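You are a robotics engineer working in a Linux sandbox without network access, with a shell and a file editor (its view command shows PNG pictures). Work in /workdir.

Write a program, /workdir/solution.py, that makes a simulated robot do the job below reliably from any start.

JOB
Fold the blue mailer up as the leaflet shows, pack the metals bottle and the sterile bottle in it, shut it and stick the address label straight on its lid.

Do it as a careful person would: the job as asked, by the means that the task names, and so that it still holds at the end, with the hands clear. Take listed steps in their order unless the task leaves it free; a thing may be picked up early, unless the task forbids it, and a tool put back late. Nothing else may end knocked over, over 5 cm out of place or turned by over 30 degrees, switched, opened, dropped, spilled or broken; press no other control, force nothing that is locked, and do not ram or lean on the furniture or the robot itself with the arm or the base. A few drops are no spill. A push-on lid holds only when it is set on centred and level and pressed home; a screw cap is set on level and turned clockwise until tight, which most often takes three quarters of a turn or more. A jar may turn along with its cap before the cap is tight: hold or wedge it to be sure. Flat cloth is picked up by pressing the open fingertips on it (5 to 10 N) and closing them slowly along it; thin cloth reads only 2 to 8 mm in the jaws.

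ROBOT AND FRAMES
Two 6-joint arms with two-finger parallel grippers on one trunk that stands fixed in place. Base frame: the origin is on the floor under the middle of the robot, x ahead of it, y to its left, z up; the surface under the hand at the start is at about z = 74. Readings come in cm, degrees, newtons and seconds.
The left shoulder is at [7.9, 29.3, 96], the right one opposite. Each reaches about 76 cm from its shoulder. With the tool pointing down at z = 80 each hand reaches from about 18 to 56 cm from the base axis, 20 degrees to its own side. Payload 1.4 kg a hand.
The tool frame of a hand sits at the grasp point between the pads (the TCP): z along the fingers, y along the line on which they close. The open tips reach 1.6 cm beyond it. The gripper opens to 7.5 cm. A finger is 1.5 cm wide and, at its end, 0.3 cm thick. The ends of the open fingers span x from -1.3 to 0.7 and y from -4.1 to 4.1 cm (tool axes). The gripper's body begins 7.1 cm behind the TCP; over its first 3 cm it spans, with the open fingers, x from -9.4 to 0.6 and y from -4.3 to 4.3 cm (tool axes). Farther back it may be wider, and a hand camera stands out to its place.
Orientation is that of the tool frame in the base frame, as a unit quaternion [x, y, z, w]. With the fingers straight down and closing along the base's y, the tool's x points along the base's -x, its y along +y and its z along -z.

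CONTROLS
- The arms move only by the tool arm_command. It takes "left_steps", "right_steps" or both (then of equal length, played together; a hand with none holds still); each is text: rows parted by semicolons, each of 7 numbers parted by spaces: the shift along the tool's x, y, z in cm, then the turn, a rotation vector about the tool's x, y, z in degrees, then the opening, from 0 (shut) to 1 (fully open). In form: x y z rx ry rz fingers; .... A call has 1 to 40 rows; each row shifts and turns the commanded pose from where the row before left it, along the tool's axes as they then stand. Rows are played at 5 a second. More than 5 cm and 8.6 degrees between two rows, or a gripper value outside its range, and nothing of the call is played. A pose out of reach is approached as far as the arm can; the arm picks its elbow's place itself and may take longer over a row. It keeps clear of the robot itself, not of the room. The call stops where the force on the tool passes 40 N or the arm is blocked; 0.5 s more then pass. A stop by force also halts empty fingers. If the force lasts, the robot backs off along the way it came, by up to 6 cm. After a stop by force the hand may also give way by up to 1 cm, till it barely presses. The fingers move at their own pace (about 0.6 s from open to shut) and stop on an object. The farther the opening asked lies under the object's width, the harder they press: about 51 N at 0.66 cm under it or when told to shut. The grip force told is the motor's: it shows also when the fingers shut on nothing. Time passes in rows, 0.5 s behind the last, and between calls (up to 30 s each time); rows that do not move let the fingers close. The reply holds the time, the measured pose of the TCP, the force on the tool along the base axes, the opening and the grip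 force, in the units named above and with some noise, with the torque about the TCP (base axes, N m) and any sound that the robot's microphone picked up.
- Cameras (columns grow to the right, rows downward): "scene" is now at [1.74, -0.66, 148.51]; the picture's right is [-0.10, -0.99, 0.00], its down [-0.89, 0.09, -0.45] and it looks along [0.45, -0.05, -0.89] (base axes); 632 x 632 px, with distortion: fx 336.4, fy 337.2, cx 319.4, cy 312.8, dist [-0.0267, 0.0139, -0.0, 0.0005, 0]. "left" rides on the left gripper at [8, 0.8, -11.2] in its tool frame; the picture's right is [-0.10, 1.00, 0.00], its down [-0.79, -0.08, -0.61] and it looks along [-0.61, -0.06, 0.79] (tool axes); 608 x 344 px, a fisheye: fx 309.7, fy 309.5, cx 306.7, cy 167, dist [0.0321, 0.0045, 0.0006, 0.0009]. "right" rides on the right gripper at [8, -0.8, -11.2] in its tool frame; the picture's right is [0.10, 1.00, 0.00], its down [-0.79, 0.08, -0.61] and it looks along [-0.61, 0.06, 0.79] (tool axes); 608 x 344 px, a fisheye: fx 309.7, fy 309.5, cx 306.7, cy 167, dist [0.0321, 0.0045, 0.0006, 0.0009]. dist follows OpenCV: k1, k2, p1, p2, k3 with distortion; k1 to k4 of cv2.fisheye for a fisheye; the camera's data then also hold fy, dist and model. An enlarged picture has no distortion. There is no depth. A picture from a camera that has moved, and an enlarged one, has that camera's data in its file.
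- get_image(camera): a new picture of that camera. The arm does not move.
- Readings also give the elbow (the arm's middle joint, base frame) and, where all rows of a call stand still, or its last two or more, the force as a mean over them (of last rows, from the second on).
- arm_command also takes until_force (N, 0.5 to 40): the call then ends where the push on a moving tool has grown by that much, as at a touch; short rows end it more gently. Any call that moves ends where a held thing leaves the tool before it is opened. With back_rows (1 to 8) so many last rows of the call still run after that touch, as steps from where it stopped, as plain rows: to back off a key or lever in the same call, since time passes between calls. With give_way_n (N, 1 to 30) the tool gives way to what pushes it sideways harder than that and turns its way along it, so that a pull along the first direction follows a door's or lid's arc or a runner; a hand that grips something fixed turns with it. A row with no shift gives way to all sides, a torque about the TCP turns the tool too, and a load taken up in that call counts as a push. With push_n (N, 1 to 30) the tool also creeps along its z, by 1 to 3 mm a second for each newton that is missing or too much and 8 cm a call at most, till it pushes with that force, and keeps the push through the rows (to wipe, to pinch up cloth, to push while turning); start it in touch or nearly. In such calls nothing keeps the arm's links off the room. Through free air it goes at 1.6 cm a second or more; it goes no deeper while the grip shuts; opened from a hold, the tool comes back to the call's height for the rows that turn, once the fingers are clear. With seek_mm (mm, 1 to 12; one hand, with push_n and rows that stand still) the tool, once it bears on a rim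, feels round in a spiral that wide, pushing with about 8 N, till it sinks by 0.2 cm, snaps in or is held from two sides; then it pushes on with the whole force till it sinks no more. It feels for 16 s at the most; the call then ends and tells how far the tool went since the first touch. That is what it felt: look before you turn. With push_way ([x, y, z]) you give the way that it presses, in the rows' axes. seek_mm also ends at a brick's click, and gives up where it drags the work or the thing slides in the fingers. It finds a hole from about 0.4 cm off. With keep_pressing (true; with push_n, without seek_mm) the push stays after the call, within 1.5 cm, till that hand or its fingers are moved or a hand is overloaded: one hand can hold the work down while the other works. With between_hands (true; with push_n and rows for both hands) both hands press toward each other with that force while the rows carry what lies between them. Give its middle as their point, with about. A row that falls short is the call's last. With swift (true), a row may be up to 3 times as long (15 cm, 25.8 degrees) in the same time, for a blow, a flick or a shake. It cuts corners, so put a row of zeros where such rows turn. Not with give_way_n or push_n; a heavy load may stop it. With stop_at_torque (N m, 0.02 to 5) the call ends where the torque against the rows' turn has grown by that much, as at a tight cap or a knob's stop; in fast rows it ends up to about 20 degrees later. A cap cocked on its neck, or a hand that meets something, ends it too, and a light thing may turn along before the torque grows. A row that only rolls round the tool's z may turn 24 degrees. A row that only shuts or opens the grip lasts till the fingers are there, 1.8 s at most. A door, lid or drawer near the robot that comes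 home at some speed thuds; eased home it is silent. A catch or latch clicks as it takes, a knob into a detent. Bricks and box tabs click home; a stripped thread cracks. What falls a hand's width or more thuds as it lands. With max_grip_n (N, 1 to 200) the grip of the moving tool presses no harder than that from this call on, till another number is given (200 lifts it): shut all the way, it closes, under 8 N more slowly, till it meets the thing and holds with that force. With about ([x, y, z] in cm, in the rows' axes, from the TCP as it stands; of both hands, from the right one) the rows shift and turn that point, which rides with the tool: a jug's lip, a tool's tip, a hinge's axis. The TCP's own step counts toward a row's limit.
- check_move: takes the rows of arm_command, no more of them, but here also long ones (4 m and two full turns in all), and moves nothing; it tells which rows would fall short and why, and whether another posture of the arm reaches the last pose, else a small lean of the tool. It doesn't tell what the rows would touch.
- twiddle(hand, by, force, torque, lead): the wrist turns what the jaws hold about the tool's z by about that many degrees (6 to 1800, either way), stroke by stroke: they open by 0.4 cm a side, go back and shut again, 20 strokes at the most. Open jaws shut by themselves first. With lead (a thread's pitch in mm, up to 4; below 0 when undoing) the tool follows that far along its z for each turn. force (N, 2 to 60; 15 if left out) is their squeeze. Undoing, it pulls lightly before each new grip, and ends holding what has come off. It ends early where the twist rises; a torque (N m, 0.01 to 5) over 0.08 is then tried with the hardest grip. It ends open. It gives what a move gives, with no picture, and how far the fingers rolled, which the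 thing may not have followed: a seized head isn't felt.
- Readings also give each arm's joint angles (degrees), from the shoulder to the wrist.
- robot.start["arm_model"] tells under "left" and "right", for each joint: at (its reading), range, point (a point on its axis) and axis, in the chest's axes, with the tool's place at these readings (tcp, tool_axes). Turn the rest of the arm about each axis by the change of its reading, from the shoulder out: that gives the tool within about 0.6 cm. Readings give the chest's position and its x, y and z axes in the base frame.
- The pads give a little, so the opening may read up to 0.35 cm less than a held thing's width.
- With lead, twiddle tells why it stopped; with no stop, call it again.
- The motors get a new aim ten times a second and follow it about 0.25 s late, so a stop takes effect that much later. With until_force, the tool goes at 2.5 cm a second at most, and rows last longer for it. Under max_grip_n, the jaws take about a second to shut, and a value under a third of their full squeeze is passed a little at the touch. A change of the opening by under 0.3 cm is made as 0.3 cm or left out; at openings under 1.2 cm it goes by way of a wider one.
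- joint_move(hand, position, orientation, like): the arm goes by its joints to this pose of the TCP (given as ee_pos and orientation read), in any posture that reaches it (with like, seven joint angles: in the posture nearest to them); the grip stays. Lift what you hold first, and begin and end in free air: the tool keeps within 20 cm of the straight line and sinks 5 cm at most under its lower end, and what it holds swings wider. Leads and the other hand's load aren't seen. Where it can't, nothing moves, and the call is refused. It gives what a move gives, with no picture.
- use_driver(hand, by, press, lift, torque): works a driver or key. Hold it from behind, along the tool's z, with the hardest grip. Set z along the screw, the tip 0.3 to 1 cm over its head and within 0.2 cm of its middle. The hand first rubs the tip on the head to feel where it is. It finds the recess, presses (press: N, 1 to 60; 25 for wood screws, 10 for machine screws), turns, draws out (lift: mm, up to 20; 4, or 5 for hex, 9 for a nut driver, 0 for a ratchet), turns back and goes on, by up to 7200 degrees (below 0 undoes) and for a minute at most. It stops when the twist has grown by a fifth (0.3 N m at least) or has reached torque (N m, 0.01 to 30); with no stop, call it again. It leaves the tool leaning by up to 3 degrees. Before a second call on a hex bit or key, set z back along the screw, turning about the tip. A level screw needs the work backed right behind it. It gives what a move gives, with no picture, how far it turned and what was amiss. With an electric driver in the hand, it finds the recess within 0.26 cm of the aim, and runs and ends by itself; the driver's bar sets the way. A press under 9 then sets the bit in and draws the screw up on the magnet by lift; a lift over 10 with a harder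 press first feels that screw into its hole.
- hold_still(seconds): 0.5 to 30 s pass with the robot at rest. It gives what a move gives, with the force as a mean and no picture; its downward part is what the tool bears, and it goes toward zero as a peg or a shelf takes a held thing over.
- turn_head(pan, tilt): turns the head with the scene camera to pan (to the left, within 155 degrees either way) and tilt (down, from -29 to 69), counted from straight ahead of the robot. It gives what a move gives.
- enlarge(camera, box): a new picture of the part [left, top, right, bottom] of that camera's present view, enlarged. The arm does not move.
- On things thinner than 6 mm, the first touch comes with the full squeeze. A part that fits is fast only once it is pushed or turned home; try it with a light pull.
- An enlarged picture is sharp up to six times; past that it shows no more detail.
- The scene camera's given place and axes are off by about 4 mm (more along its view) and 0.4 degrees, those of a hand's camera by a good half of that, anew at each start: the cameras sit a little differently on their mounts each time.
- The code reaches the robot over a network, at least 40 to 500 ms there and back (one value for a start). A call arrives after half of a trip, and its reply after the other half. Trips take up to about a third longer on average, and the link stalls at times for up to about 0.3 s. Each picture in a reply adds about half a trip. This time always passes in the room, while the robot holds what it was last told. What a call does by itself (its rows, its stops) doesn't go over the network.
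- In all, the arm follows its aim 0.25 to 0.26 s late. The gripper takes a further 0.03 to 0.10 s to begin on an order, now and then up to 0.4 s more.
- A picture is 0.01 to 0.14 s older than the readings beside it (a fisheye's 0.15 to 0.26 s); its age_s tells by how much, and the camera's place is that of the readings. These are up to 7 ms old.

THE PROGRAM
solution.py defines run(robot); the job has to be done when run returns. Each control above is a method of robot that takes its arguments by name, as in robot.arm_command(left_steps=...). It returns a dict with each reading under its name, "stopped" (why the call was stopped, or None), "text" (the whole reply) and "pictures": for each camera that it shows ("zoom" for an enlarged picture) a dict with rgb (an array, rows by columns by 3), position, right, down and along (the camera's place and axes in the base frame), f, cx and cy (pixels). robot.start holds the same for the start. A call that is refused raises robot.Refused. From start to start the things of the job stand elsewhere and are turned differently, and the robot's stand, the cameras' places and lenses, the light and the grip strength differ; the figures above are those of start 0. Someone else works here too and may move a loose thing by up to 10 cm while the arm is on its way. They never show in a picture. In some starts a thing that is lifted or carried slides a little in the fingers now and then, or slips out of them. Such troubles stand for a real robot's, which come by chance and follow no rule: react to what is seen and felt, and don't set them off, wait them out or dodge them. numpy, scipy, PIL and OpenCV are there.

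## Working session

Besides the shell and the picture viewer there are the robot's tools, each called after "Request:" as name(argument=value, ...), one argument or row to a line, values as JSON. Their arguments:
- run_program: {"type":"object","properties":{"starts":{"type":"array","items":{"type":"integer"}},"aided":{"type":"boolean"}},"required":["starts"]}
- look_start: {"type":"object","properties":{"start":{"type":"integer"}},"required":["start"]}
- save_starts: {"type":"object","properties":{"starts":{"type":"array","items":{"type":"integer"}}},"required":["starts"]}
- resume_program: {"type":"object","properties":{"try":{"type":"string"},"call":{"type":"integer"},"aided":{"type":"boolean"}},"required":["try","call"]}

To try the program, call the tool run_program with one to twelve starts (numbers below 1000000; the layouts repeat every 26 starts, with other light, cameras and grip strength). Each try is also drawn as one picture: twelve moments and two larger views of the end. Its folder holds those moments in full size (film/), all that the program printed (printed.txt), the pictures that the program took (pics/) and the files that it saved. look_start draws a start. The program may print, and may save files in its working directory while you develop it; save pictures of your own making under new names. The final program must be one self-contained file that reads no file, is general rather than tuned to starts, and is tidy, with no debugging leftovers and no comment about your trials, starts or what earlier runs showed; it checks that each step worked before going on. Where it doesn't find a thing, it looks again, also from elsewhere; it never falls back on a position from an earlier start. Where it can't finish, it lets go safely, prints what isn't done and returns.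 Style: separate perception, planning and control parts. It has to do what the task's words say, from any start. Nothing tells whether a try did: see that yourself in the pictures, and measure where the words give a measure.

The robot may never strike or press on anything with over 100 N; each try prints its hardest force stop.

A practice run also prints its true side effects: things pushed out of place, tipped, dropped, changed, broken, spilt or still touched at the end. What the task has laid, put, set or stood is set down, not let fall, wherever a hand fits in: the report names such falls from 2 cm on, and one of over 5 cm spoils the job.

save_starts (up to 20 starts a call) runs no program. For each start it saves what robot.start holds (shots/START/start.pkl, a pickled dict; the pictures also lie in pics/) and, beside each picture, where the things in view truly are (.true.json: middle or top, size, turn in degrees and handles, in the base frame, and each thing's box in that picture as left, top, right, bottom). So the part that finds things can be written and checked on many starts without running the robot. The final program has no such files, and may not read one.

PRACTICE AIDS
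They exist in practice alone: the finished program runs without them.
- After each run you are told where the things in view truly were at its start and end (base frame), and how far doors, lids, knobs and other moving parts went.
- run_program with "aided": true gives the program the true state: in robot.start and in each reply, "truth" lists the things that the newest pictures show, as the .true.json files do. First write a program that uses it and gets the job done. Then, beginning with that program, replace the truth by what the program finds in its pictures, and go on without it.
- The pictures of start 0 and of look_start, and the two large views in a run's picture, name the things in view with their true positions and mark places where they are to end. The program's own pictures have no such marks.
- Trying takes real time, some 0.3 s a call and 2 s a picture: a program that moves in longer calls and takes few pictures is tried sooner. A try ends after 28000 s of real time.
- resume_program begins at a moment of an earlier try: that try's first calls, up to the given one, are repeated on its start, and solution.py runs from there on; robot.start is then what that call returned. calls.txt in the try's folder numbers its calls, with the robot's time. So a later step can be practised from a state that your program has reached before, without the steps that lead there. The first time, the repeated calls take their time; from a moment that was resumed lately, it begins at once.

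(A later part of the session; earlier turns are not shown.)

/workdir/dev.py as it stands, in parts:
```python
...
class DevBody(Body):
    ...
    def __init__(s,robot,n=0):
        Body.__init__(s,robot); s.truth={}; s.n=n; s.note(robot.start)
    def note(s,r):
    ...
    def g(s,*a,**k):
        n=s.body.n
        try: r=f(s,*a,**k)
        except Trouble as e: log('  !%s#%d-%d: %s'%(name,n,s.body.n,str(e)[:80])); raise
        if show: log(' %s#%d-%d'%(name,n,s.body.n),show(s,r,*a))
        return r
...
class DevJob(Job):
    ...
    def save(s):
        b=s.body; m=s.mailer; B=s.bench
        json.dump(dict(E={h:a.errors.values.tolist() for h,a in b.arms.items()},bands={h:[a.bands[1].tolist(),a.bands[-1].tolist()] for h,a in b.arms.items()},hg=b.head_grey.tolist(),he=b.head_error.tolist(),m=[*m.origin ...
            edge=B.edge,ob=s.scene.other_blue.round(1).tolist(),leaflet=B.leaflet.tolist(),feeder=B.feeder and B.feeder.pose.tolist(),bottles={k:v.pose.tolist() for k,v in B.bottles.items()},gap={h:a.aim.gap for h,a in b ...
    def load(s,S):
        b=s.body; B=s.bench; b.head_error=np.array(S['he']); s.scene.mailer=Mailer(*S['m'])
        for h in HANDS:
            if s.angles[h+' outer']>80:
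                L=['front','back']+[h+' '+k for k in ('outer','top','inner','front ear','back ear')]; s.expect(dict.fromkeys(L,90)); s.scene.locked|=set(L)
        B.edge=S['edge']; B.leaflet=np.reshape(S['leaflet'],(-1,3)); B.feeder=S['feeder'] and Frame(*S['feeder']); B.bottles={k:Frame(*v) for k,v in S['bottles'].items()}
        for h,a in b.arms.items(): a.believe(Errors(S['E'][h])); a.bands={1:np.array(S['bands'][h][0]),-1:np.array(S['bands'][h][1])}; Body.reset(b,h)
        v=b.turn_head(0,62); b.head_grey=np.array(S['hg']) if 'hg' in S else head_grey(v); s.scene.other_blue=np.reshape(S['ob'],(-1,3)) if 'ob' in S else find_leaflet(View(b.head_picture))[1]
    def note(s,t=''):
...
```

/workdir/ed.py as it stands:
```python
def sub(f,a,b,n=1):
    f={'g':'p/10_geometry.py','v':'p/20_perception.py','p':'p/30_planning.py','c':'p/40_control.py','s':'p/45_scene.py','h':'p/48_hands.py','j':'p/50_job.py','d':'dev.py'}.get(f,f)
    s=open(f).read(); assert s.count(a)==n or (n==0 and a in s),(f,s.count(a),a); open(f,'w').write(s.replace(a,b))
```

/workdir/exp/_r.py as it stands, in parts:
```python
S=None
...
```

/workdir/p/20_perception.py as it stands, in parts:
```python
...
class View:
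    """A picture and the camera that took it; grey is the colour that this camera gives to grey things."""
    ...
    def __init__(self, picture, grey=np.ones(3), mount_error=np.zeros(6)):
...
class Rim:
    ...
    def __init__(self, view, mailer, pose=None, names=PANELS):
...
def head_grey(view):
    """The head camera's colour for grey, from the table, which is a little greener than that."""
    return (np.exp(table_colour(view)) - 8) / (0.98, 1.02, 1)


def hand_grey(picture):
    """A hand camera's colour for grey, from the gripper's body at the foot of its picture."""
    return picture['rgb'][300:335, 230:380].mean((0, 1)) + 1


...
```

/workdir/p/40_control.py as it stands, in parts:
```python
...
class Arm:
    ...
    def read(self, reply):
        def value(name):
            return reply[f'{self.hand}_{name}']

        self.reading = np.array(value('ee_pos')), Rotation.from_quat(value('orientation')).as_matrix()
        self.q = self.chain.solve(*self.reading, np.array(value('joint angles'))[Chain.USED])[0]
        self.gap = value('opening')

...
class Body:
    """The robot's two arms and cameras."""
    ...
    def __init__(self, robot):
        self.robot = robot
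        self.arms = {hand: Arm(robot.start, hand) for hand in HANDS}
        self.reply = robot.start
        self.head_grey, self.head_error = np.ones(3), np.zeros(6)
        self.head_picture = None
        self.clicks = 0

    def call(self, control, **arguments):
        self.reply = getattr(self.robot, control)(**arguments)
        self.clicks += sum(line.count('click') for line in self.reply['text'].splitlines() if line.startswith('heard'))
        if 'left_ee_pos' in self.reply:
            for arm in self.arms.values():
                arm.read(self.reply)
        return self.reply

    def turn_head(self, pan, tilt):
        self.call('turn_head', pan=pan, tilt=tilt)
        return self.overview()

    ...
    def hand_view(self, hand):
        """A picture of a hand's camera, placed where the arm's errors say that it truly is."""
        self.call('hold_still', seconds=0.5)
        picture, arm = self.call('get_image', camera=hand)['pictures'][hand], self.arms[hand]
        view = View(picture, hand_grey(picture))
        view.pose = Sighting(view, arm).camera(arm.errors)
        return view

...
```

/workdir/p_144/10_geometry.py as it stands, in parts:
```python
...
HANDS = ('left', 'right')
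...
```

```bash
cd /workdir && cat p/50_job.py
```

```text
# ======================================================================================================
# The job
# ======================================================================================================

BOTTLES = tuple(CAP_CHANNEL)
HEAD_TILT = 62
TUCK_REST = 58


def both(parts, value):
    return {f'{hand} {part}': value for hand in HANDS for part in parts}


class Job:
    """The steps in their order. Each is checked with the cameras, and tried again if it didn't work."""

    def __init__(self, body):
        self.body, self.scene = body, Scene(body)
        self.hands, self.bench = Hands(body, self.scene), self.scene.bench
        self.chains = {hand: arm.chain for hand, arm in body.arms.items()}

    @property
    def mailer(self):
        return self.scene.mailer

    @property
    def angles(self):
        return self.scene.mailer.angles

    def expect(self, angles):
        self.scene.mailer = self.mailer.folded(angles)

    def steps(self):
        return {'finding the things': self.survey,
                'laying the blank square': self.lay_out,
                'checking the arms against the blank': self.calibrate,
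                'raising the front and back walls': self.raise_walls,
                'turning the ears in': self.fold_ears,
                'rolling the side walls': self.roll_sides,
                'folding the wings and the tuck flap': self.fold_lid_flaps,
                'packing the bottles': self.pack,
                'shutting the lid': self.shut,
                'sticking the label on': self.stick_label}

    def run(self):
        left = self.steps()
        try:
            for name, step in self.steps().items():
                step()
                del left[name]
        except Exception as trouble:
            print(f'Stopped because {trouble}. Not done: {", ".join(left)}.')
            self.hands.withdraw()
        with contextlib.suppress(Trouble):
            self.hands.park()

    # ---- What the steps share ----

    def insist(self, fault, work, look, done, passable=None, tries=4):
        """Works and looks till the work is done; after the last try a passable result will do."""
        for _ in range(tries):
            if done():
                return
            try:
                work()
            except Trouble:
                self.hands.withdraw()
            look()
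        if not (passable or done)():
            raise Trouble(fault)

    def look(self, ranges=None, guesses=({},)):
        self.hands.rest()
        if self.scene.look(ranges, guesses) < 0.85:
            self.hands.park()
            turn = 60 if self.angles['front'] > 65 else 180
            self.scene.mailer = self.scene.finder(self.body.overview()).search(self.mailer, 25, turn)
            if self.scene.look(ranges, guesses) < 0.7:
                raise Trouble('the mailer does not look as it should')
        if self.angles['base'] > 30:
            self.hands.set_level()
            self.hands.rest()
            self.scene.look(ranges, guesses)

    def find(self, *names):
        """Looks for things; for those that aren't seen at once, again with the head turned and the arms elsewhere."""
        for out, pan in ((8, 0), (0, 14), (10, -14)):
            self.hands.park(out)
            view = self.body.turn_head(pan, HEAD_TILT)
            names = [name for name in names if not self.scene.find(view, name)]
            if not names:
                break
        if pan:
            self.body.turn_head(0, HEAD_TILT)
        if names:
            raise Trouble(f'the {names[0]} is not to be seen')

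    def hand_for(self, thing):
        return 'left' if thing.origin[1] > self.mailer.origin[1] else 'right'

    def set_aside(self, name, card, suits):
        bottle, others = self.bench.bottles[name], self.bench.balls(name)
        hand = self.hand_for(bottle)
        plan = plan_carry(self.chains[hand], hand, bottle, spots_aside(hand, bottle, self.bench, others, card, suits),
                          ASIDE_LEANS, np.vstack([others, card_balls(self.mailer, 0.6)]))
        if not plan:
            raise Trouble(f'the {name} is out of reach')
        self.hands.carry(name, plan)

    def clear_away(self, path, needs):
        """Sets aside the bottles that are in the way of the mailer on a path, or of the hands' aims."""
        card = np.vstack([pose.cloud()[::3] for pose in path])

        def clear(bottle):
            return not in_the_way(self.chains, bottle, card, needs)

        for name in [name for name, bottle in self.bench.bottles.items() if not is_inside(self.mailer, bottle)]:
            self.insist(f'the {name} is in the way', lambda: self.set_aside(name, card, clear), lambda: self.find(name),
                        lambda: clear(self.bench.bottles[name]), lambda: True, tries=2)

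    def make_room(self, needs, hands=HANDS, from_edge=6.0, ample=9.0):
        """Moves the mailer and the bottles as a step needs it, and gives the hand that suits the step best.

        Needs gives the aims of the step for a mailer and a leading hand.
        """
        for _ in range(3):
            start = self.mailer
            square = start.moved(*start.origin[:2], FACING) if abs(wrap(start.yaw - FACING)) > 6 else start
            places = {hand: best_place(self.chains, square, self.bench, needs(square, hand), from_edge, ample) for hand in hands}
            hand = min(hands, key=lambda each: places[each][1])
            goal = places[hand][0]
            path = straight_path(start, goal.world(MIDDLE), wrap(goal.yaw - start.yaw))
            self.clear_away(path, needs(goal, hand))
            if not goal.near(start, 1, 1):
                self.move_mailer(path)
            if goal.near(self.mailer, 2.5, 7):
                break
        return hand

    def move_mailer(self, path):
        try:
            if self.angles['lid'] > 20 and min(self.angles[f'{hand} outer'] for hand in HANDS) > 80:
                self.hands.shift(path)
            elif self.angles['front'] > 65:
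                self.hands.tow(towing_hand(self.chains, path, self.bench.balls()), path)
            else:
                self.hands.slide(sliding_stroke(path), path, 11)
        except Trouble:
            self.hands.withdraw()
        self.look()

    # ---- Getting ready ----

    def survey(self):
        self.hands.park()
        self.scene.survey_bench(self.body.turn_head(0, HEAD_TILT))
        self.find('mailer', 'label', *BOTTLES)

    def lay_out(self):
        """Turns the blank's front wall to the robot, which takes a fingertip of each hand."""
        goal = best_place(self.chains, Mailer(40, 4, FACING), self.bench, {}, FRONT_ON_TABLE)[0]

        def work():
            slip = np.clip(0.4 * wrap(FACING - self.mailer.yaw), -12, 12)
            path = turning_path(self.mailer, goal.moved(*goal.origin[:2], FACING + slip), self.bench)
            stroke = turning_stroke(self.chains, path, self.bench)
            self.clear_away(path, stroke)
            self.hands.slide(stroke, path, 9)

        self.insist('the blank does not turn', work, self.look, lambda: goal.near(self.mailer, 5, 7),
                    lambda: goal.near(self.mailer, 12, 20), tries=10)

    def calibrate(self):
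        """Finds the head camera's error, and each arm's from its camera's pictures of the flat blank."""
        def look():
            self.hands.park()
            self.scene.look()

        look()
        self.scene.calibrate_head()
        for hand in HANDS:
            misfits = []
            self.insist(f'the {hand} camera does not find the blank', lambda: misfits.append(self.hands.calibrate(hand)), look,
                        lambda: any(misfit < 1.0 for misfit in misfits), lambda: bool(misfits), tries=3)

    # ---- Folding ----

    def prise(self, flap, creases, hands, tops, enough, least, from_edge=6.0):
        """Lifts a flat flap till its creases keep so much of a bend that a finger gets under it."""
        ways = itertools.chain(itertools.product([0.6], tops), itertools.cycle(itertools.product((1.1, 1.1, 0.6), tops[-1:])))

        def work():
            spread, top = next(ways)
            hand = self.make_room(lambda mailer, each: Prising(mailer, each, flap).needs(top), hands, from_edge)
            self.hands.prise(Prising(self.mailer, hand, flap), spread, top)

        def lifted(angle):
            return lambda: sum(self.angles[name] for name in creases) >= angle

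        self.insist(f'the {creases[0]} flap does not come up', work, lambda: self.look(dict.fromkeys(creases, (0, 36))),
                    lifted(enough), lifted(least), tries=8)

    def fold_wall(self, fold, enough, least, ear_angle=None):
        """Pushes the front or the back wall round; past upright its ears meet the side flaps and bend outward."""
        name, ears = fold.panel, [f'{fold.panel} ear']

        def work():
            hand = self.make_room(fold.needs)
            other, excess = OTHER[hand], 0.0
            if name == 'front' and self.angles[name] < 30:
                on_base = self.mailer.aim((SIDE[hand] * 5.5, -2, 0), attitude(hand, *fold.keys[0][3:]), 0)
                excess = self.hands.touch_off(hand, on_base)
                self.hands.rest([hand])
            self.hands.pin({other: fold.pin(self.mailer, other)}, fold.force, OPEN_APPROACH)
            self.hands.push_round(fold, hand, excess)
            self.expect({name: max(rest_after(fold.keys[-1][0]), self.angles[name])})
            self.expect(both(ears, ear_angle) if ear_angle else {})
            self.hands.rest([hand])
            self.hands.unpin([other], OPEN_APPROACH)

        ranges = {name: (0, 110)} | both(ears, (-60, 30))
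        if name == 'back':
            ranges |= {'lid': (-18, 30)} | both(['wing'], (-18, 42))
        self.insist(f'the {name} wall does not stay up', work, lambda: self.look(ranges),
                    lambda: self.angles[name] >= enough, lambda: self.angles[name] >= least)

    def raise_walls(self):
        self.prise('front', ['front'], HANDS, (25, 37), 13, 9, FRONT_ON_TABLE)
        if self.angles['back'] + self.angles['base'] < 14:
            hand = self.make_room(lambda mailer, each: {each: Prising(mailer, each, 'back ear').needs(34)[each]
                                                        + Prising(mailer, each, 'back').needs(49)[each]})
            self.prise('back ear', [f'{hand} back ear'], [hand], (36, 42), 9, 6)
            self.prise('back', ['back', 'base'], [hand], (49,), 14, 10)
        self.fold_wall(BACK_UP, 38, 30)
        self.fold_wall(FRONT_OVER, 83, 76, -36)
        self.fold_wall(BACK_OVER, 83, 76, -25)

    def fold_ears(self):
        for hand in HANDS:
            self.fold_ears_of(hand)

    def fold_ears_of(self, hand):
        other, ears = OTHER[hand], {fold.name(hand): fold for fold in (BACK_EAR, FRONT_EAR)}

        def below(angle):
            return [name for name in ears if self.angles[name] < angle]

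        def needs(mailer, _):
            return {hand: [aim for name in below(72) for aim in ears[name].needs(mailer, hand)[hand]],
                    other: [base_pin(mailer, other)]}

        def work():
            self.make_room(needs, [hand])
            self.hands.pin({other: base_pin(self.mailer, other)}, 24)
            for name in below(72):
                self.hands.push_round(ears[name], hand)
                self.expect({name: 82})
            self.hands.unpin([other])

        ranges = dict.fromkeys(ears, (-30, 102)) | dict.fromkeys(('front', 'back'), (70, 100))
        self.insist(f'the {hand} ears do not stay in', work, lambda: self.look(ranges),
                    lambda: not below(72), lambda: not below(55))

    def roll_sides(self):
        """A wing that is bent forward only lets the side flap pass while the back wall still leans back."""
        for hand in sorted(HANDS, key=lambda hand: -self.angles[f'{hand} wing']):
            self.roll_side(hand)

    def roll_side(self, hand):
        """A side wall is locked when both its tabs have clicked and it stays upright."""
        creases = [f'{hand} {part}' for part in ('inner', 'top', 'outer')]
        locked, sprung, flat = (dict(zip(creases, angles)) for angles in ((90, 90, 90), (70, 30, 50), (0, 0, 0)))
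        locked |= dict.fromkeys(('front', 'back', f'{hand} front ear', f'{hand} back ear'), 90)

        def clicked():
            return self.body.clicks >= 2

        def upright():
            return self.angles[creases[2]] > 80

        def work():
            self.make_room(lambda mailer, _: SideWall(mailer, hand).needs(), [hand])
            wall = SideWall(self.mailer, hand)
            self.body.clicks *= upright()
            self.hands.raise_side(wall)
            self.hands.lock_side(wall, clicked)

        def look():
            self.look({creases[2]: (0, 96)}, [locked, sprung, flat])
            if upright() and clicked():
                self.expect(locked)
            elif self.angles[creases[2]] > 30:
                self.expect(dict(zip(creases, (60, 40))))

        self.insist(f'the {hand} wall does not lock', work, look, lambda: clicked() and upright(), upright, tries=5)
        self.scene.locked |= set(locked)

    def fold_lid_flaps(self):
        """One hand holds the lid while the other folds; the jaws get the firmer hold over the flatter wing."""
        wings = {hand: f'{hand} wing' for hand in HANDS}

        def work():
            more_bent = [hand for hand in HANDS if self.angles[wings[hand]] > self.angles[wings[OTHER[hand]]] - 8]
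            hand = self.make_room(lid_flap_needs, more_bent)
            other, hands = OTHER[hand], self.hands
            flat = self.angles[wings[other]] < 30
            if flat:
                hands.hold_lid(other)
            else:
                hands.take_front_wall(hand)
                hands.pinch_wing(other)
                hands.leave_front_wall(hand)
            if self.angles['tuck'] < 35:
                hands.push_round(TUCK, hand)
                self.expect({'tuck': TUCK_REST})
            hands.pinch_wing(hand)
            if flat:
                hands.let_go_of_lid(other)
                hands.pinch_wing(other)
            for each in (other, hand):
                hands.let_go_of_wing(each)
            self.expect(both(['wing'], 103))

        def folded(wing):
            return lambda: min(self.angles[name] for name in wings.values()) >= wing and self.angles['tuck'] >= 35

        def look():
            self.look({'lid': (-18, 30)} | both(['wing'], (-30, 110)), [{'tuck': TUCK_REST}, {'tuck': 5}])
            self.hands.look_from_side()

        self.insist("the lid's flaps do not stay in", work, look, folded(85), folded(75))
        self.scene.locked |= set(wings.values())

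    # ---- Packing, shutting and labelling ----

    def laying_grip(self):
        hand = self.hand_for(self.bench.feeder)
        return LabelGrip(hand, label_grip(self.chains[hand], hand, self.bench.feeder).heading, 22)

    def make_room_to_finish(self):
        """Puts the mailer where it can stay for the last three steps, and gives the hand that shuts it best."""
        laying, packing = self.laying_grip(), {self.hand_for(bottle) for bottle in self.bench.bottles.values()}

        def needs(mailer, hand):
            steps = Shutting(mailer, hand).needs(), laying_needs(mailer, laying)
            return {each: [aim for step in steps for aim in step[each]] + packing_needs(mailer, each) * (each in packing)
                    for each in HANDS}

        return self.make_room(needs, ample=17)

    def pack(self):
        def look():
            self.find(*BOTTLES)
            self.scene.look({'lid': (-18, 30)})

        self.find(*BOTTLES)
        self.make_room_to_finish()
        for name in sorted(BOTTLES, key=lambda name: np.linalg.norm(self.bench.bottles[name].origin - self.mailer.origin)):
            self.insist(f'the {name} is not in the mailer', lambda: self.pack_bottle(name), look,
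                        lambda: is_inside(self.mailer, self.bench.bottles[name]), tries=5)
        self.bench.bottles.clear()

    def pack_bottle(self, name):
        """Sets a bottle in the mailer; one that lies so that no grip serves for this is first laid down elsewhere."""
        hand, others = self.hand_for(self.bench.bottles[name]), self.bench.loose(name)
        slot = max((-SIDE[hand] * SLOT, SIDE[hand] * SLOT),
                   key=lambda u: min(6, distance([self.mailer.world((u, 0, 1.5))], others)))
        balls = np.vstack([self.bench.balls(name), card_balls(self.mailer, 0.6)])

        def packing(bottle):
            return plan_carry(self.chains[hand], hand, bottle, spots_inside(self.mailer, hand, slot), PACKING_LEANS, balls)

        plan = packing(self.bench.bottles[name])
        if plan:
            self.hands.carry(name, plan)
        else:
            self.set_aside(name, self.mailer.cloud(), packing)

    def shut(self):
        shut = {'lid': 90, 'tuck': 90} | both(['wing'], 92)

        def look(*guesses):
            self.look({'lid': (-18, 90)}, [{}, *guesses])
            self.hands.look_from_side()

        def lid(angle):
            return lambda: self.angles['lid'] >= angle

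        self.hands.look_from_side()
        self.insist('the lid does not bend', lambda: self.hands.bend_lid(self.make_room_to_finish()),
                    lambda: look({'lid': 32}), lid(24), lid(12), tries=3)
        self.insist('the lid does not stay shut', lambda: self.hands.shut(self.make_room_to_finish()),
                    lambda: look(shut, {'lid': 48}), lid(83))
        self.expect(shut)

    def stick_label(self):
        self.find('label')
        laying, taken = self.laying_grip(), []
        hand = laying.hand

        def take():
            self.make_room(lambda mailer, _: laying_needs(mailer, laying), [hand])
            self.hands.take_label(label_grip(self.chains[hand], hand, self.bench.feeder))
            self.hands.travel(hand, laying.laying(label_place(self.mailer))[0])
            if not self.scene.label_near(self.bench.feeder, FEEDER_TOP):
                taken.append(hand)

        def look():
            if not taken:
                self.find('label')
                self.look()

        self.insist('the label does not come off its feeder', take, look, lambda: taken)
        if self.scene.has_moved():
            self.look()
        self.hands.lay_label(laying)
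        self.hands.rub_label(OTHER[hand])
        self.look()
        label = self.scene.label_near(label_place(self.mailer), LID_TOP)
        if not label or abs(wrap(label.yaw - self.mailer.yaw)) > 8:
            raise Trouble('the label is not seen straight on the lid')


def run(robot):
    Job(Body(robot)).run()
```

```bash
cd /workdir && cat > e146.py <<'E'
exec(open('ed.py').read())
sub('c','''        self.head_grey, self.head_error = np.ones(3), np.zeros(6)
''','''        self.hand_greys = {hand: hand_grey(robot.start['pictures'][hand]) for hand in HANDS}
        self.head_grey, self.head_error = np.ones(3), np.zeros(6)
''')
sub('c','''        picture, arm = self.call('get_image', camera=hand)['pictures'][hand], self.arms[hand]
        view = View(picture, hand_grey(picture))
''','''        view, arm = View(self.call('get_image', camera=hand)['pictures'][hand], self.hand_greys[hand]), self.arms[hand]
''')
sub('d','''        Body.__init__(s,robot); s.truth={}''','''        for h in HANDS: robot.start.setdefault('pictures',{}).setdefault(h,dict(rgb=np.ones((344,608,3))))
        Body.__init__(s,robot); s.truth={}''')
sub('d',"hg=b.head_grey.tolist(),","hg=b.head_grey.tolist(),gg={h:g.tolist() for h,g in b.hand_greys.items()},")
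sub('d',"        v=b.turn_head(0,62); b.head_grey","        b.hand_greys|={h:np.array(g) for h,g in S.get('gg',{}).items()}\n        v=b.turn_head(0,62); b.head_grey")
E
python e146.py; cat p/48_hands.py; grep -n "rgb" p/20_perception.py
```

```text
class Hands:
    """The moves that the job is made of. Each begins and ends in free air, unless it takes hold of something."""

    def __init__(self, body, scene):
        self.body, self.scene, self.arms = body, scene, body.arms

    # ---- Free air ----

    def travel(self, hand, aim, carrying=None, grip=Body.FULL_GRIP):
        """A move round whatever is in the way; carrying names a bottle that is in the hand."""
        arm, other = self.arms[hand], self.arms[OTHER[hand]]
        balls = np.vstack([card_balls(self.scene.mailer, 0.6), self.scene.bench.balls(carrying)])
        aim = within_reach(arm.chain, aim.with_gap(arm.aim.gap) if aim.gap is None else aim)
        surroundings = Surroundings(arm.chain, hand, other.chain, other.aim, balls)
        clear, speed, turn = (4.5, 2, 5) if carrying else (2.5, 3.5, 7.5)
        for _ in range(3):
            route = surroundings.route(arm.aim.but(), aim, clear)
            self.body.move({hand: route}, speed, turn, grip=grip, free=not carrying, holding=bool(carrying))
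            if np.linalg.norm(arm.aim.tip - aim.tip) < 3:
                return
        raise Trouble(f'the {hand} arm does not get through')

    def go(self, aims):
        for hand, aim in aims.items():
            if np.linalg.norm(self.arms[hand].aim.tip - aim.tip) > 3:
                self.travel(hand, aim)

    def rest(self, hands=HANDS):
        self.go({hand: rest_aim(hand, self.scene.mailer) for hand in hands})

    def park(self, out=0.0):
        self.go({hand: park_aim(hand, out) for hand in HANDS})

    def withdraw(self):
        """Stops pushing, lets go and backs off along the fingers, after a move that went wrong."""
        low = {hand: arm.actual.but(gap=arm.aim.gap) for hand, arm in self.arms.items() if arm.aim.tip[2] < TABLE + 16}
        with contextlib.suppress(Trouble):
            self.body.move(low, rows=4)
        for hand in low:
            with contextlib.suppress(Trouble):
                loose = self.arms[hand].actual.but(gap=min(JAW, self.arms[hand].gap + 1.5))
                self.body.move({hand: loose}, rows=5)
                self.body.move({hand: loose.but(3 * Z - 4 * loose.axes[:, 2])}, speed=1)

    def let_go(self, hand, gap):
        """Eases the grip and the push together and then opens the jaws; gives the aim at which the hand is left."""
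        arm = self.arms[hand]
        held, loose = arm.aim, arm.actual.but(gap=gap)
        easing = [held.toward(loose, part).with_gap(arm.gap - 0.33) for part in (0.25, 0.5, 0.7, 0.85)]
        self.body.move({hand: easing + [loose] * 4}, rows=1)
        return arm.aim

    def calibrate(self, hand):
        """Learns an arm's errors from its camera's pictures of the flat blank; gives their misfit in pixels."""
        arm, blank, sightings = self.arms[hand], self.scene.mailer, []
        for aim in sighting_aims(arm.chain, hand, blank, self.scene.bench.balls()):
            self.travel(hand, aim)
            sighting = Sighting(self.body.hand_view(hand), arm)
            if sighting.match(blank, arm.errors):
                sightings.append(sighting)
        self.scene.check_unmoved()
        if len(sightings) < 5:
            raise Trouble('too few pictures show the blank')
        errors, misfits = fit_arm(blank, sightings)
        arm.believe(errors)
        return np.mean(misfits)

    # ---- Pressing and sliding ----

    def press(self, aims, force):
        """Stands fingertips, which are just over their aims, on the card and keeps them pressing."""
        self.body.move({hand: [aim, aim.but(push=-0.7 * force * Z)] for hand, aim in aims.items()}, speed=0.5)
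        for _ in range(2):
            self.body.move({hand: self.arms[hand].actual.but(gap=aim.gap, push=-force * Z) for hand, aim in aims.items()}, rows=2)

    def pin(self, aims, force, approach=PIN_APPROACH):
        """Holds the mailer down at each hand's aim; approach gives the shifts that lead there."""
        ways = {hand: shifted(self.scene.mailer, hand, aim, approach) for hand, aim in aims.items()}
        for hand, way in ways.items():
            self.travel(hand, way[0])
        self.scene.check_unmoved()
        self.body.move({hand: way[1:] for hand, way in ways.items()}, free=True)
        self.press(aims, force)
        self.scene.mailer = self.scene.mailer.resting_on('base')

    def unpin(self, hands, approach=PIN_APPROACH):
        here = {hand: self.arms[hand].actual.but(gap=self.arms[hand].aim.gap) for hand in hands}
        self.body.move({hand: shifted(self.scene.mailer, hand, here[hand], [(0, 0, 0), *approach[::-1]]) for hand in hands})

    def set_level(self):
        """Presses the base down again when the blank has tipped onto its back wall."""
        mailer = self.scene.mailer
        hand = 'left' if mailer.origin[1] > 0 else 'right'
        self.pin({hand: base_pin(mailer, hand, 0, 2)}, 6, TIPPED_APPROACH)
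        self.unpin([hand])

    def slide(self, stroke, path, force):
        """Drags the mailer along a path, as far as the stroke goes, with fingertips that press on it."""
        self.pin({hand: aims[0] for hand, aims in stroke.items()}, force)
        lifts = {hand: (self.arms[hand].aim.tip - aims[0].tip) * Z for hand, aims in stroke.items()}
        self.body.move({hand: dragging([aim.but(lifts[hand]) for aim in aims], force) for hand, aims in stroke.items()}, rows=3)
        self.scene.mailer = path[min(map(len, stroke.values())) - 1].resting_on('base')
        self.unpin(stroke)

    def take_front_wall(self, hand):
        aim = on_front_wall(self.scene.mailer, hand, 4.5)
        self.travel(hand, aim.but(6 * Z))
        self.scene.check_unmoved()
        self.body.move({hand: aim}, free=True)
        self.body.move({hand: aim.with_gap(0)}, rows=5)
        self.scene.mailer = self.scene.mailer.resting_on('base')

    def leave_front_wall(self, hand):
        here = self.arms[hand].actual
        self.body.move({hand: [here.but(gap=0), here.but(gap=4.5)]}, rows=4)
        self.body.move({hand: here.but(7 * Z, gap=4.5)})

    def tow(self, hand, path):
        """Takes the mailer along a path by its front wall."""
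        self.take_front_wall(hand)
        aims = [on_front_wall(pose, hand) for pose in path]
        self.body.move({hand: [aim.but(0.4 * Z) for aim in aims] + aims[-1:]}, speed=1, turn=3)
        self.scene.mailer = path[-1].resting_on('base')
        self.leave_front_wall(hand)

    def shift(self, path):
        """Takes the folded box along a path between the two hands."""
        for hand in HANDS:
            self.travel(hand, at_side_wall(path[0], hand, 3).but(5 * Z))
        self.scene.check_unmoved()
        self.body.move({hand: at_side_wall(path[0], hand, 2) for hand in HANDS}, free=True)
        self.body.move({hand: [at_side_wall(path[0], hand)] + [at_side_wall(pose, hand, 0, 4) for pose in path]
                        for hand in HANDS}, rows=3)
        self.scene.mailer = path[-1]
        self.body.move({hand: [at_side_wall(path[-1], hand, off) for off in (0, 3)] for hand in HANDS}, rows=4)

    def touch_off(self, hand, aim):
        """How much too high the fingertips are read, as felt on the flat card under an aim."""
        low = aim.but(Z * (TABLE + CARD + standoff(aim.axes, Z) - aim.tip[2]))
        self.travel(hand, low.but(6 * Z))
        self.body.move({hand: low.but(1.2 * Z)}, free=True)
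        self.body.move({hand: [low, low.but(-0.4 * Z, push=-3 * Z)]}, speed=0.4)
        excess = self.arms[hand].actual.tip[2] - low.tip[2]
        self.body.move({hand: low.but((excess + 1) * Z)}, speed=0.4)
        return excess

    # ---- Folding ----

    def prise(self, plan, spread, top):
        """Lifts the edge of a flat flap by tilting the hand up to top; spread is the room left between finger and edge."""
        hand, move, press = plan.hand, self.body.move, plan.press
        snug, rest = plan.span - 0.9, 0.45 * top
        self.travel(hand, plan.aim(-1, spread, 8))
        self.scene.check_unmoved()
        move({hand: plan.aim(-1, spread, 1)}, free=True)
        move({hand: [plan.aim(-1, spread), plan.aim(-1, spread, 0, 8, None, 0.4)]}, speed=0.3)
        pinching = ([plan.aim(-1, 0, 0, 8, snug, 0.4)] * 3
                    + [plan.aim(-1, 0, 0, force, snug, 3 / force) for force in np.linspace(8, press, 4)])
        tilting = ([plan.aim(-1, -0.3, 0, press, plan.shut, 3 / press)] * 2
                   + [plan.aim(tilt, -0.3, 0, press, plan.shut, max(0, 0.1 - tilt / 20)) for tilt in range(1, top + 1, 3)])
        easing = ([plan.aim(tilt, -0.3, 0, press, plan.shut, 0) for tilt in np.arange(top - 2, rest, -3)]
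                  + [plan.aim(rest, -0.3, 0, press / 2, plan.shut, 0)])
        move({hand: pinching}, rows=1, grip=plan.grip)
        with contextlib.suppress(Stopped):
            move({hand: tilting}, rows=1, grip=plan.grip)
        move({hand: easing}, rows=1, grip=plan.grip)
        wide = min(JAW, self.arms[hand].gap + 1.4)
        move({hand: plan.aim(rest, -0.3, 0, 0, wide)}, rows=4)
        if plan.pins:
            self.pin(plan.pins, 6, OPEN_APPROACH)
        move({hand: [plan.aim(rest, -0.3, 2, 0, wide), plan.aim(10, 0, 8, 0, wide)]})
        self.unpin(plan.pins, OPEN_APPROACH)

    def push_round(self, fold, hand, excess=0.0):
        """Pushes a panel round its crease; the mailer has to be held."""
        mailer = self.scene.mailer
        before, forth, back, after = fold.in_reach(self.arms[hand].chain, mailer, hand).aims(mailer, hand)
        self.travel(hand, before[0])
        self.body.move({hand: [aim.but(excess * Z) for aim in before[1:]]}, free=True)
        forth = [aim.but(excess * Z, push=aim.push) for aim in forth]
        relaxed = self.body.follow(hand, forth, fold.lead, fold.braced, speed=fold.speed)
        self.body.move({hand: back + after} | relaxed, speed=1.3)

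    def raise_side(self, wall):
        """Rolls a side wall over its ears, and keeps it between the jaws."""
        hand, other, move, mailer = wall.hand, OTHER[wall.hand], self.body.move, wall.mailer
        arm, wedge, roll, holding = self.arms[hand], wall.wedge(), wall.roll(), on_front_wall(mailer, other).but(push=-10 * Z)
        self.take_front_wall(other)
        if mailer.angles[hand + ' outer'] < 30:
            self.travel(hand, wedge[0].but(5 * Z))
            move({hand: wedge[0]}, free=True)
            move({other: on_front_wall(mailer, other, 0, wall.TILT).but(0.3 * Z)}, turn=2)
            move({hand: wedge[1]}, speed=1.2)
            move({other: holding}, turn=2)
            self.body.follow(hand, wedge[2:], lead=2, speed=1)
        else:
            self.travel(hand, shifted(mailer, hand, roll[0], [(3, 0, 2)])[0])
            move({hand: roll[0], other: holding})
        for aim in roll[1:-1]:
            move({hand: aim}, speed=0.65, grip=25, trimmed=aim is not roll[1])
            arm.take_up_lag(0.6)
        if arm.actual.tip[2] > arm.aim.tip[2] + 1.5:
            raise Trouble('the side wall does not go round')
        self.leave_front_wall(other)
        self.rest([other])
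        move({hand: roll[-1]}, speed=0.65, grip=25, trimmed=True)
        move({hand: roll[-1].with_gap(0)}, rows=5, trimmed=True)
        if not 0.3 < arm.gap < 2:
            raise Trouble('the side wall does not fold double')
        if arm.gap > 1:
            move({hand: wall.rocked(10, 30)}, rows=6)

    def lock_side(self, wall, clicked):
        """Leans the jaws in, farther and farther, till the tabs of the wall between them have clicked."""
        hand, move = wall.hand, self.body.move
        for fresh_grips in (2, 1, 0):
            move({hand: wall.rocked(0)}, rows=5)
            for lean in (-12, -17, -22, -27, -32):
                if not clicked():
                    move({hand: wall.rocked(lean, -150)}, rows=6)
            loose = self.let_go(hand, 3.4)
            if clicked() or not fresh_grips:
                break
            move({hand: [wall.rocked(0).but(gap=gap) for gap in (2.2, 0)]}, rows=6, grip=25)
        move({hand: loose.but(-8 * loose.axes[:, 2])})

    def hold_lid(self, hand):
        """Takes the standing lid between the jaws, reaching over a wing that is still flat."""
        mailer = self.scene.mailer
        self.travel(hand, beside_lid(mailer, hand))
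        self.scene.check_unmoved()
        self.body.move({hand: [astride_lid(mailer, hand, out, 3, 6) for out in (0.5, -2.2)]}, free=True)
        self.body.move({hand: astride_lid(mailer, hand, -2.2, 0, 0)}, rows=6)

    def let_go_of_lid(self, hand):
        self.body.move({hand: astride_lid(self.scene.mailer, hand, -2.2, 3, 6)}, rows=5)
        self.body.move({hand: beside_lid(self.scene.mailer, hand)})

    def pinch_wing(self, hand):
        """Takes a wing round its crease and holds it to the lid; the mailer has to be held till then.

        If the jaws shut on the lid alone, the finger went too wide round the wing; if on nothing, it stayed behind the lid.
        """
        arm, mailer = self.arms[hand], self.scene.mailer
        for _ in range(3):
            aims = wing_wrap(mailer, hand)
            self.travel(hand, shifted(mailer, hand, aims[0], [(3, 0.5, 4)])[0])
            self.body.move({hand: aims[0]}, free=True)
            relaxed = self.body.follow(hand, aims, lead=4, braced=True, speed=1.2)
            self.body.move({hand: astride_lid(mailer, hand, -2.2, 0.2, 0)} | relaxed, rows=7)
            if arm.gap > 1.6 * CARD:
                return
            too_wide = arm.gap > 0.3 * CARD
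            if too_wide:
                self.let_go_of_lid(hand)
            else:
                self.body.move({hand: shifted(mailer, hand, arm.aim, [(0, 1.5, 0), (7, 2, 2)])})
            mailer = mailer.moved(*mailer.world((0.7 if too_wide else -0.7) * Y)[:2], mailer.yaw)
        raise Trouble('the wing slips off the finger')

    def let_go_of_wing(self, hand):
        aims = [aim.but(push=aim.push / 2) for aim in wing_wrap(self.scene.mailer, hand, 1.6)[:-7:-1]]
        self.body.move({hand: aims[0]}, rows=6)
        self.body.move({hand: aims + shifted(self.scene.mailer, hand, aims[-1], [(2, 0, 0)])}, speed=0.4)
        self.body.move({hand: shifted(self.scene.mailer, hand, aims[-1], [(6, 0, 4)])}, speed=1.2)

    def look_from_side(self):
        """Brings the angles of the lid and the tuck flap up to date with a hand's camera."""
        mailer = self.scene.mailer
        hand = max(HANDS, key=lambda each: room(self.arms[each].chain, side_view(mailer, each)))
        self.travel(hand, side_view(mailer, hand))
        self.scene.mailer = fit_lid(self.body.hand_view(hand), mailer)

    def bend_lid(self, hand):
        (far, near), forth, back = Shutting(self.scene.mailer, hand).bending()
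        self.travel(hand, far)
        self.scene.check_unmoved()
        self.body.move({hand: near}, free=True)
        self.body.follow(hand, forth, speed=0.8)
        self.body.move({hand: back}, speed=1)

    def shut(self, hand):
        """Shuts the lid; the tuck flap's spring pushes the mailer back against the other hand."""
        other, mailer, move = OTHER[hand], self.scene.mailer, self.body.move
        stop = backstop(mailer, other)
        self.pin({other: stop}, 16, BACKSTOP_APPROACH)
        play = (self.arms[other].actual.tip - stop.tip) @ mailer.axes[:, 1]
        plan = Shutting(mailer.moved(*mailer.world(play * Y)[:2], mailer.yaw), hand)
        far, near = plan.approach()
        self.travel(hand, far)
        move({hand: near}, free=True)
        for aims in plan.leading():
            self.body.reach(hand, aims, speed=0.8)
        for aim in plan.pressing():
            move({hand: aim}, speed=0.5)
        loose = self.arms[hand].actual.but(gap=JAW)
        move({hand: [loose, loose.but(3 * Z)]}, speed=0.5)
        move({hand: loose.but(14 * Z)})
        self.unpin([other], BACKSTOP_APPROACH)

    # ---- Bottles ----

    BOTTLE_GRIP = 18

    def carry(self, name, plan):
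        """Takes a bottle where the hand's camera sees it and sets it down at the plan's goal.

        It is put back if the mailer has been moved meanwhile, or if it lands on something.
        """
        hand, bottles = plan.hand, self.scene.bench.bottles
        move = functools.partial(self.body.move, grip=self.BOTTLE_GRIP, holding=True)
        self.travel(hand, plan.taking(bottles[name])[0])
        seen = fit_bottle(self.body.hand_view(hand), name, bottles[name], 3, 20)
        if not seen:
            raise Trouble(f'the {name} is no longer where it was')
        _, over, down = plan.taking(seen)
        move({hand: [over, down]}, speed=1)
        move({hand: down.with_gap(0)}, rows=7)
        if not BOTTLE - 0.6 < self.arms[hand].gap < BOTTLE + 1:
            raise Trouble(f'the {name} was not gripped')
        back = [down.but(height * Z, gap=0) for height in LOWERING]
        move({hand: back[0]}, speed=1)
        for way, bottles[name] in ((plan.setting(), plan.goal), (back, seen)):
            self.travel(hand, way[0], name, self.BOTTLE_GRIP)
            if way is not back and self.scene.has_moved():
                continue
            move({hand: way[1:-1]}, speed=1.2)
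            move({hand: way[-1].but(push=-2 * Z)}, speed=0.4)
            if way is back or self.arms[hand].actual.tip[2] < way[-1].tip[2] + 1.4:
                break
            move({hand: way[-2::-1]}, speed=1.2)
        loose = self.arms[hand].actual.but(0.1 * Z, gap=BOTTLE + 1.2)
        self.body.move({hand: loose}, rows=4)
        self.body.move({hand: [loose.but(-5 * loose.axes[:, 2]), loose.but(Z - 11 * loose.axes[:, 2])]}, speed=1.2)

    # ---- Label ----

    def take_label(self, grip):
        hand, move, bench = grip.hand, self.body.move, self.scene.bench
        self.travel(hand, grip.taking(bench.feeder)[0].but(4 * Z))
        seen = fit_label(self.body.hand_view(hand), bench.feeder, FEEDER_TOP, turn=10)
        if not seen:
            raise Trouble('the label is no longer where it was')
        before, under, closing, held = grip.taking(seen)
        move({hand: before}, free=True)
        move({hand: under}, speed=0.6)
        move({hand: [closing, held]}, rows=5)
        move({hand: grip.peeling(seen)}, speed=0.5)

    def line_up_label(self, grip):
        """Holds the label over its place; gives that place as the hand has to aim at it."""
        place = aimed = label_place(self.scene.mailer)
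        expected, height, slope = grip.hovering(place)
        for _ in range(2):
            self.body.move({grip.hand: grip.laying(aimed)[0]}, speed=0.6)
            seen = self.scene.label_near(expected, height, slope)
            if seen:
                aside = seen.local(expected.origin)[0]
                aimed = Frame(*aimed.world(aside * X)[:2], aimed.yaw + wrap(expected.yaw - seen.yaw))
        return aimed

    def lay_label(self, grip):
        """Lays the held label on the lid; the other hand holds it there while the fingers come off its glue."""
        hand, other, move, mailer = grip.hand, OTHER[grip.hand], self.body.move, self.scene.mailer
        self.go({hand: grip.laying(label_place(mailer))[0]})
        place = self.line_up_label(grip)
        laying = grip.laying(place)
        move({hand: laying[:2]}, speed=0.6)
        move({hand: laying[2:]}, speed=0.4)
        self.pin({other: on_label(mailer, other, 1.6)}, 14, LABEL_APPROACH)
        loose, clear, *away = grip.leaving(place)
        move({hand: loose}, rows=6)
        move({hand: clear}, speed=0.3)
        move({hand: away})

    def rub_label(self, hand):
        """Presses the label on, place by place, with a hand that already stands on it."""
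        for v in (3.2, 0, -1.6, -3.2):
            here, aim = self.arms[hand].aim, on_label(self.scene.mailer, hand, v)
            self.body.move({hand: [here.but(), here.but(1.8 * Z), aim.but(1.8 * Z), aim] + [aim.but(push=-8 * Z)] * 2}, speed=0.6)
        self.unpin([hand], LABEL_APPROACH)
13:        self.rgb = picture['rgb'] * (grey.mean() / grey)
20:        self.smooth = cv2.GaussianBlur(self.rgb.astype(np.float32), (0, 0), 1.0)
77:        inside = np.all((pixels > 3) & (pixels < np.array(view.rgb.shape[1::-1]) - 4), axis=1)
384:    return picture['rgb'][300:335, 230:380].mean((0, 1)) + 1
```

```bash
cd /workdir && cat p/[0-9]*.py > solution.py && python3 -m py_compile solution.py && (python3 -m pyflakes solution.py 2>/dev/null; true) && cp -r p p_145 && head -40 solution.py
```

```text
"""Folds a roll-end mailer, packs two bottles in it, shuts it and labels it.

The file has five parts: geometry and models, perception, planning, control, and the job itself.
Lengths are in cm, angles in degrees and forces in N. Places on the mailer are (u, v, w): u runs along the
base to its right end, v from the front wall to the lid, and w upward.
"""
import contextlib
import dataclasses
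import functools
import itertools

import cv2
import numpy as np
from scipy.ndimage import map_coordinates
from scipy.optimize import least_squares
from scipy.spatial.distance import cdist
from scipy.spatial.transform import Rotation

# ======================================================================================================
# Geometry and models
# ======================================================================================================

X, Y, Z = np.eye(3)
TABLE = 74.0
HANDS = ('left', 'right')
SIDE = {'left': -1, 'right': 1}
OTHER = {'left': 'right', 'right': 'left'}
TIP = 1.6
JAW = 7.5


class Trouble(Exception):
    """A step did not work."""


def unit(v):
    v = np.asarray(v, float)
    return v / np.linalg.norm(v)
```

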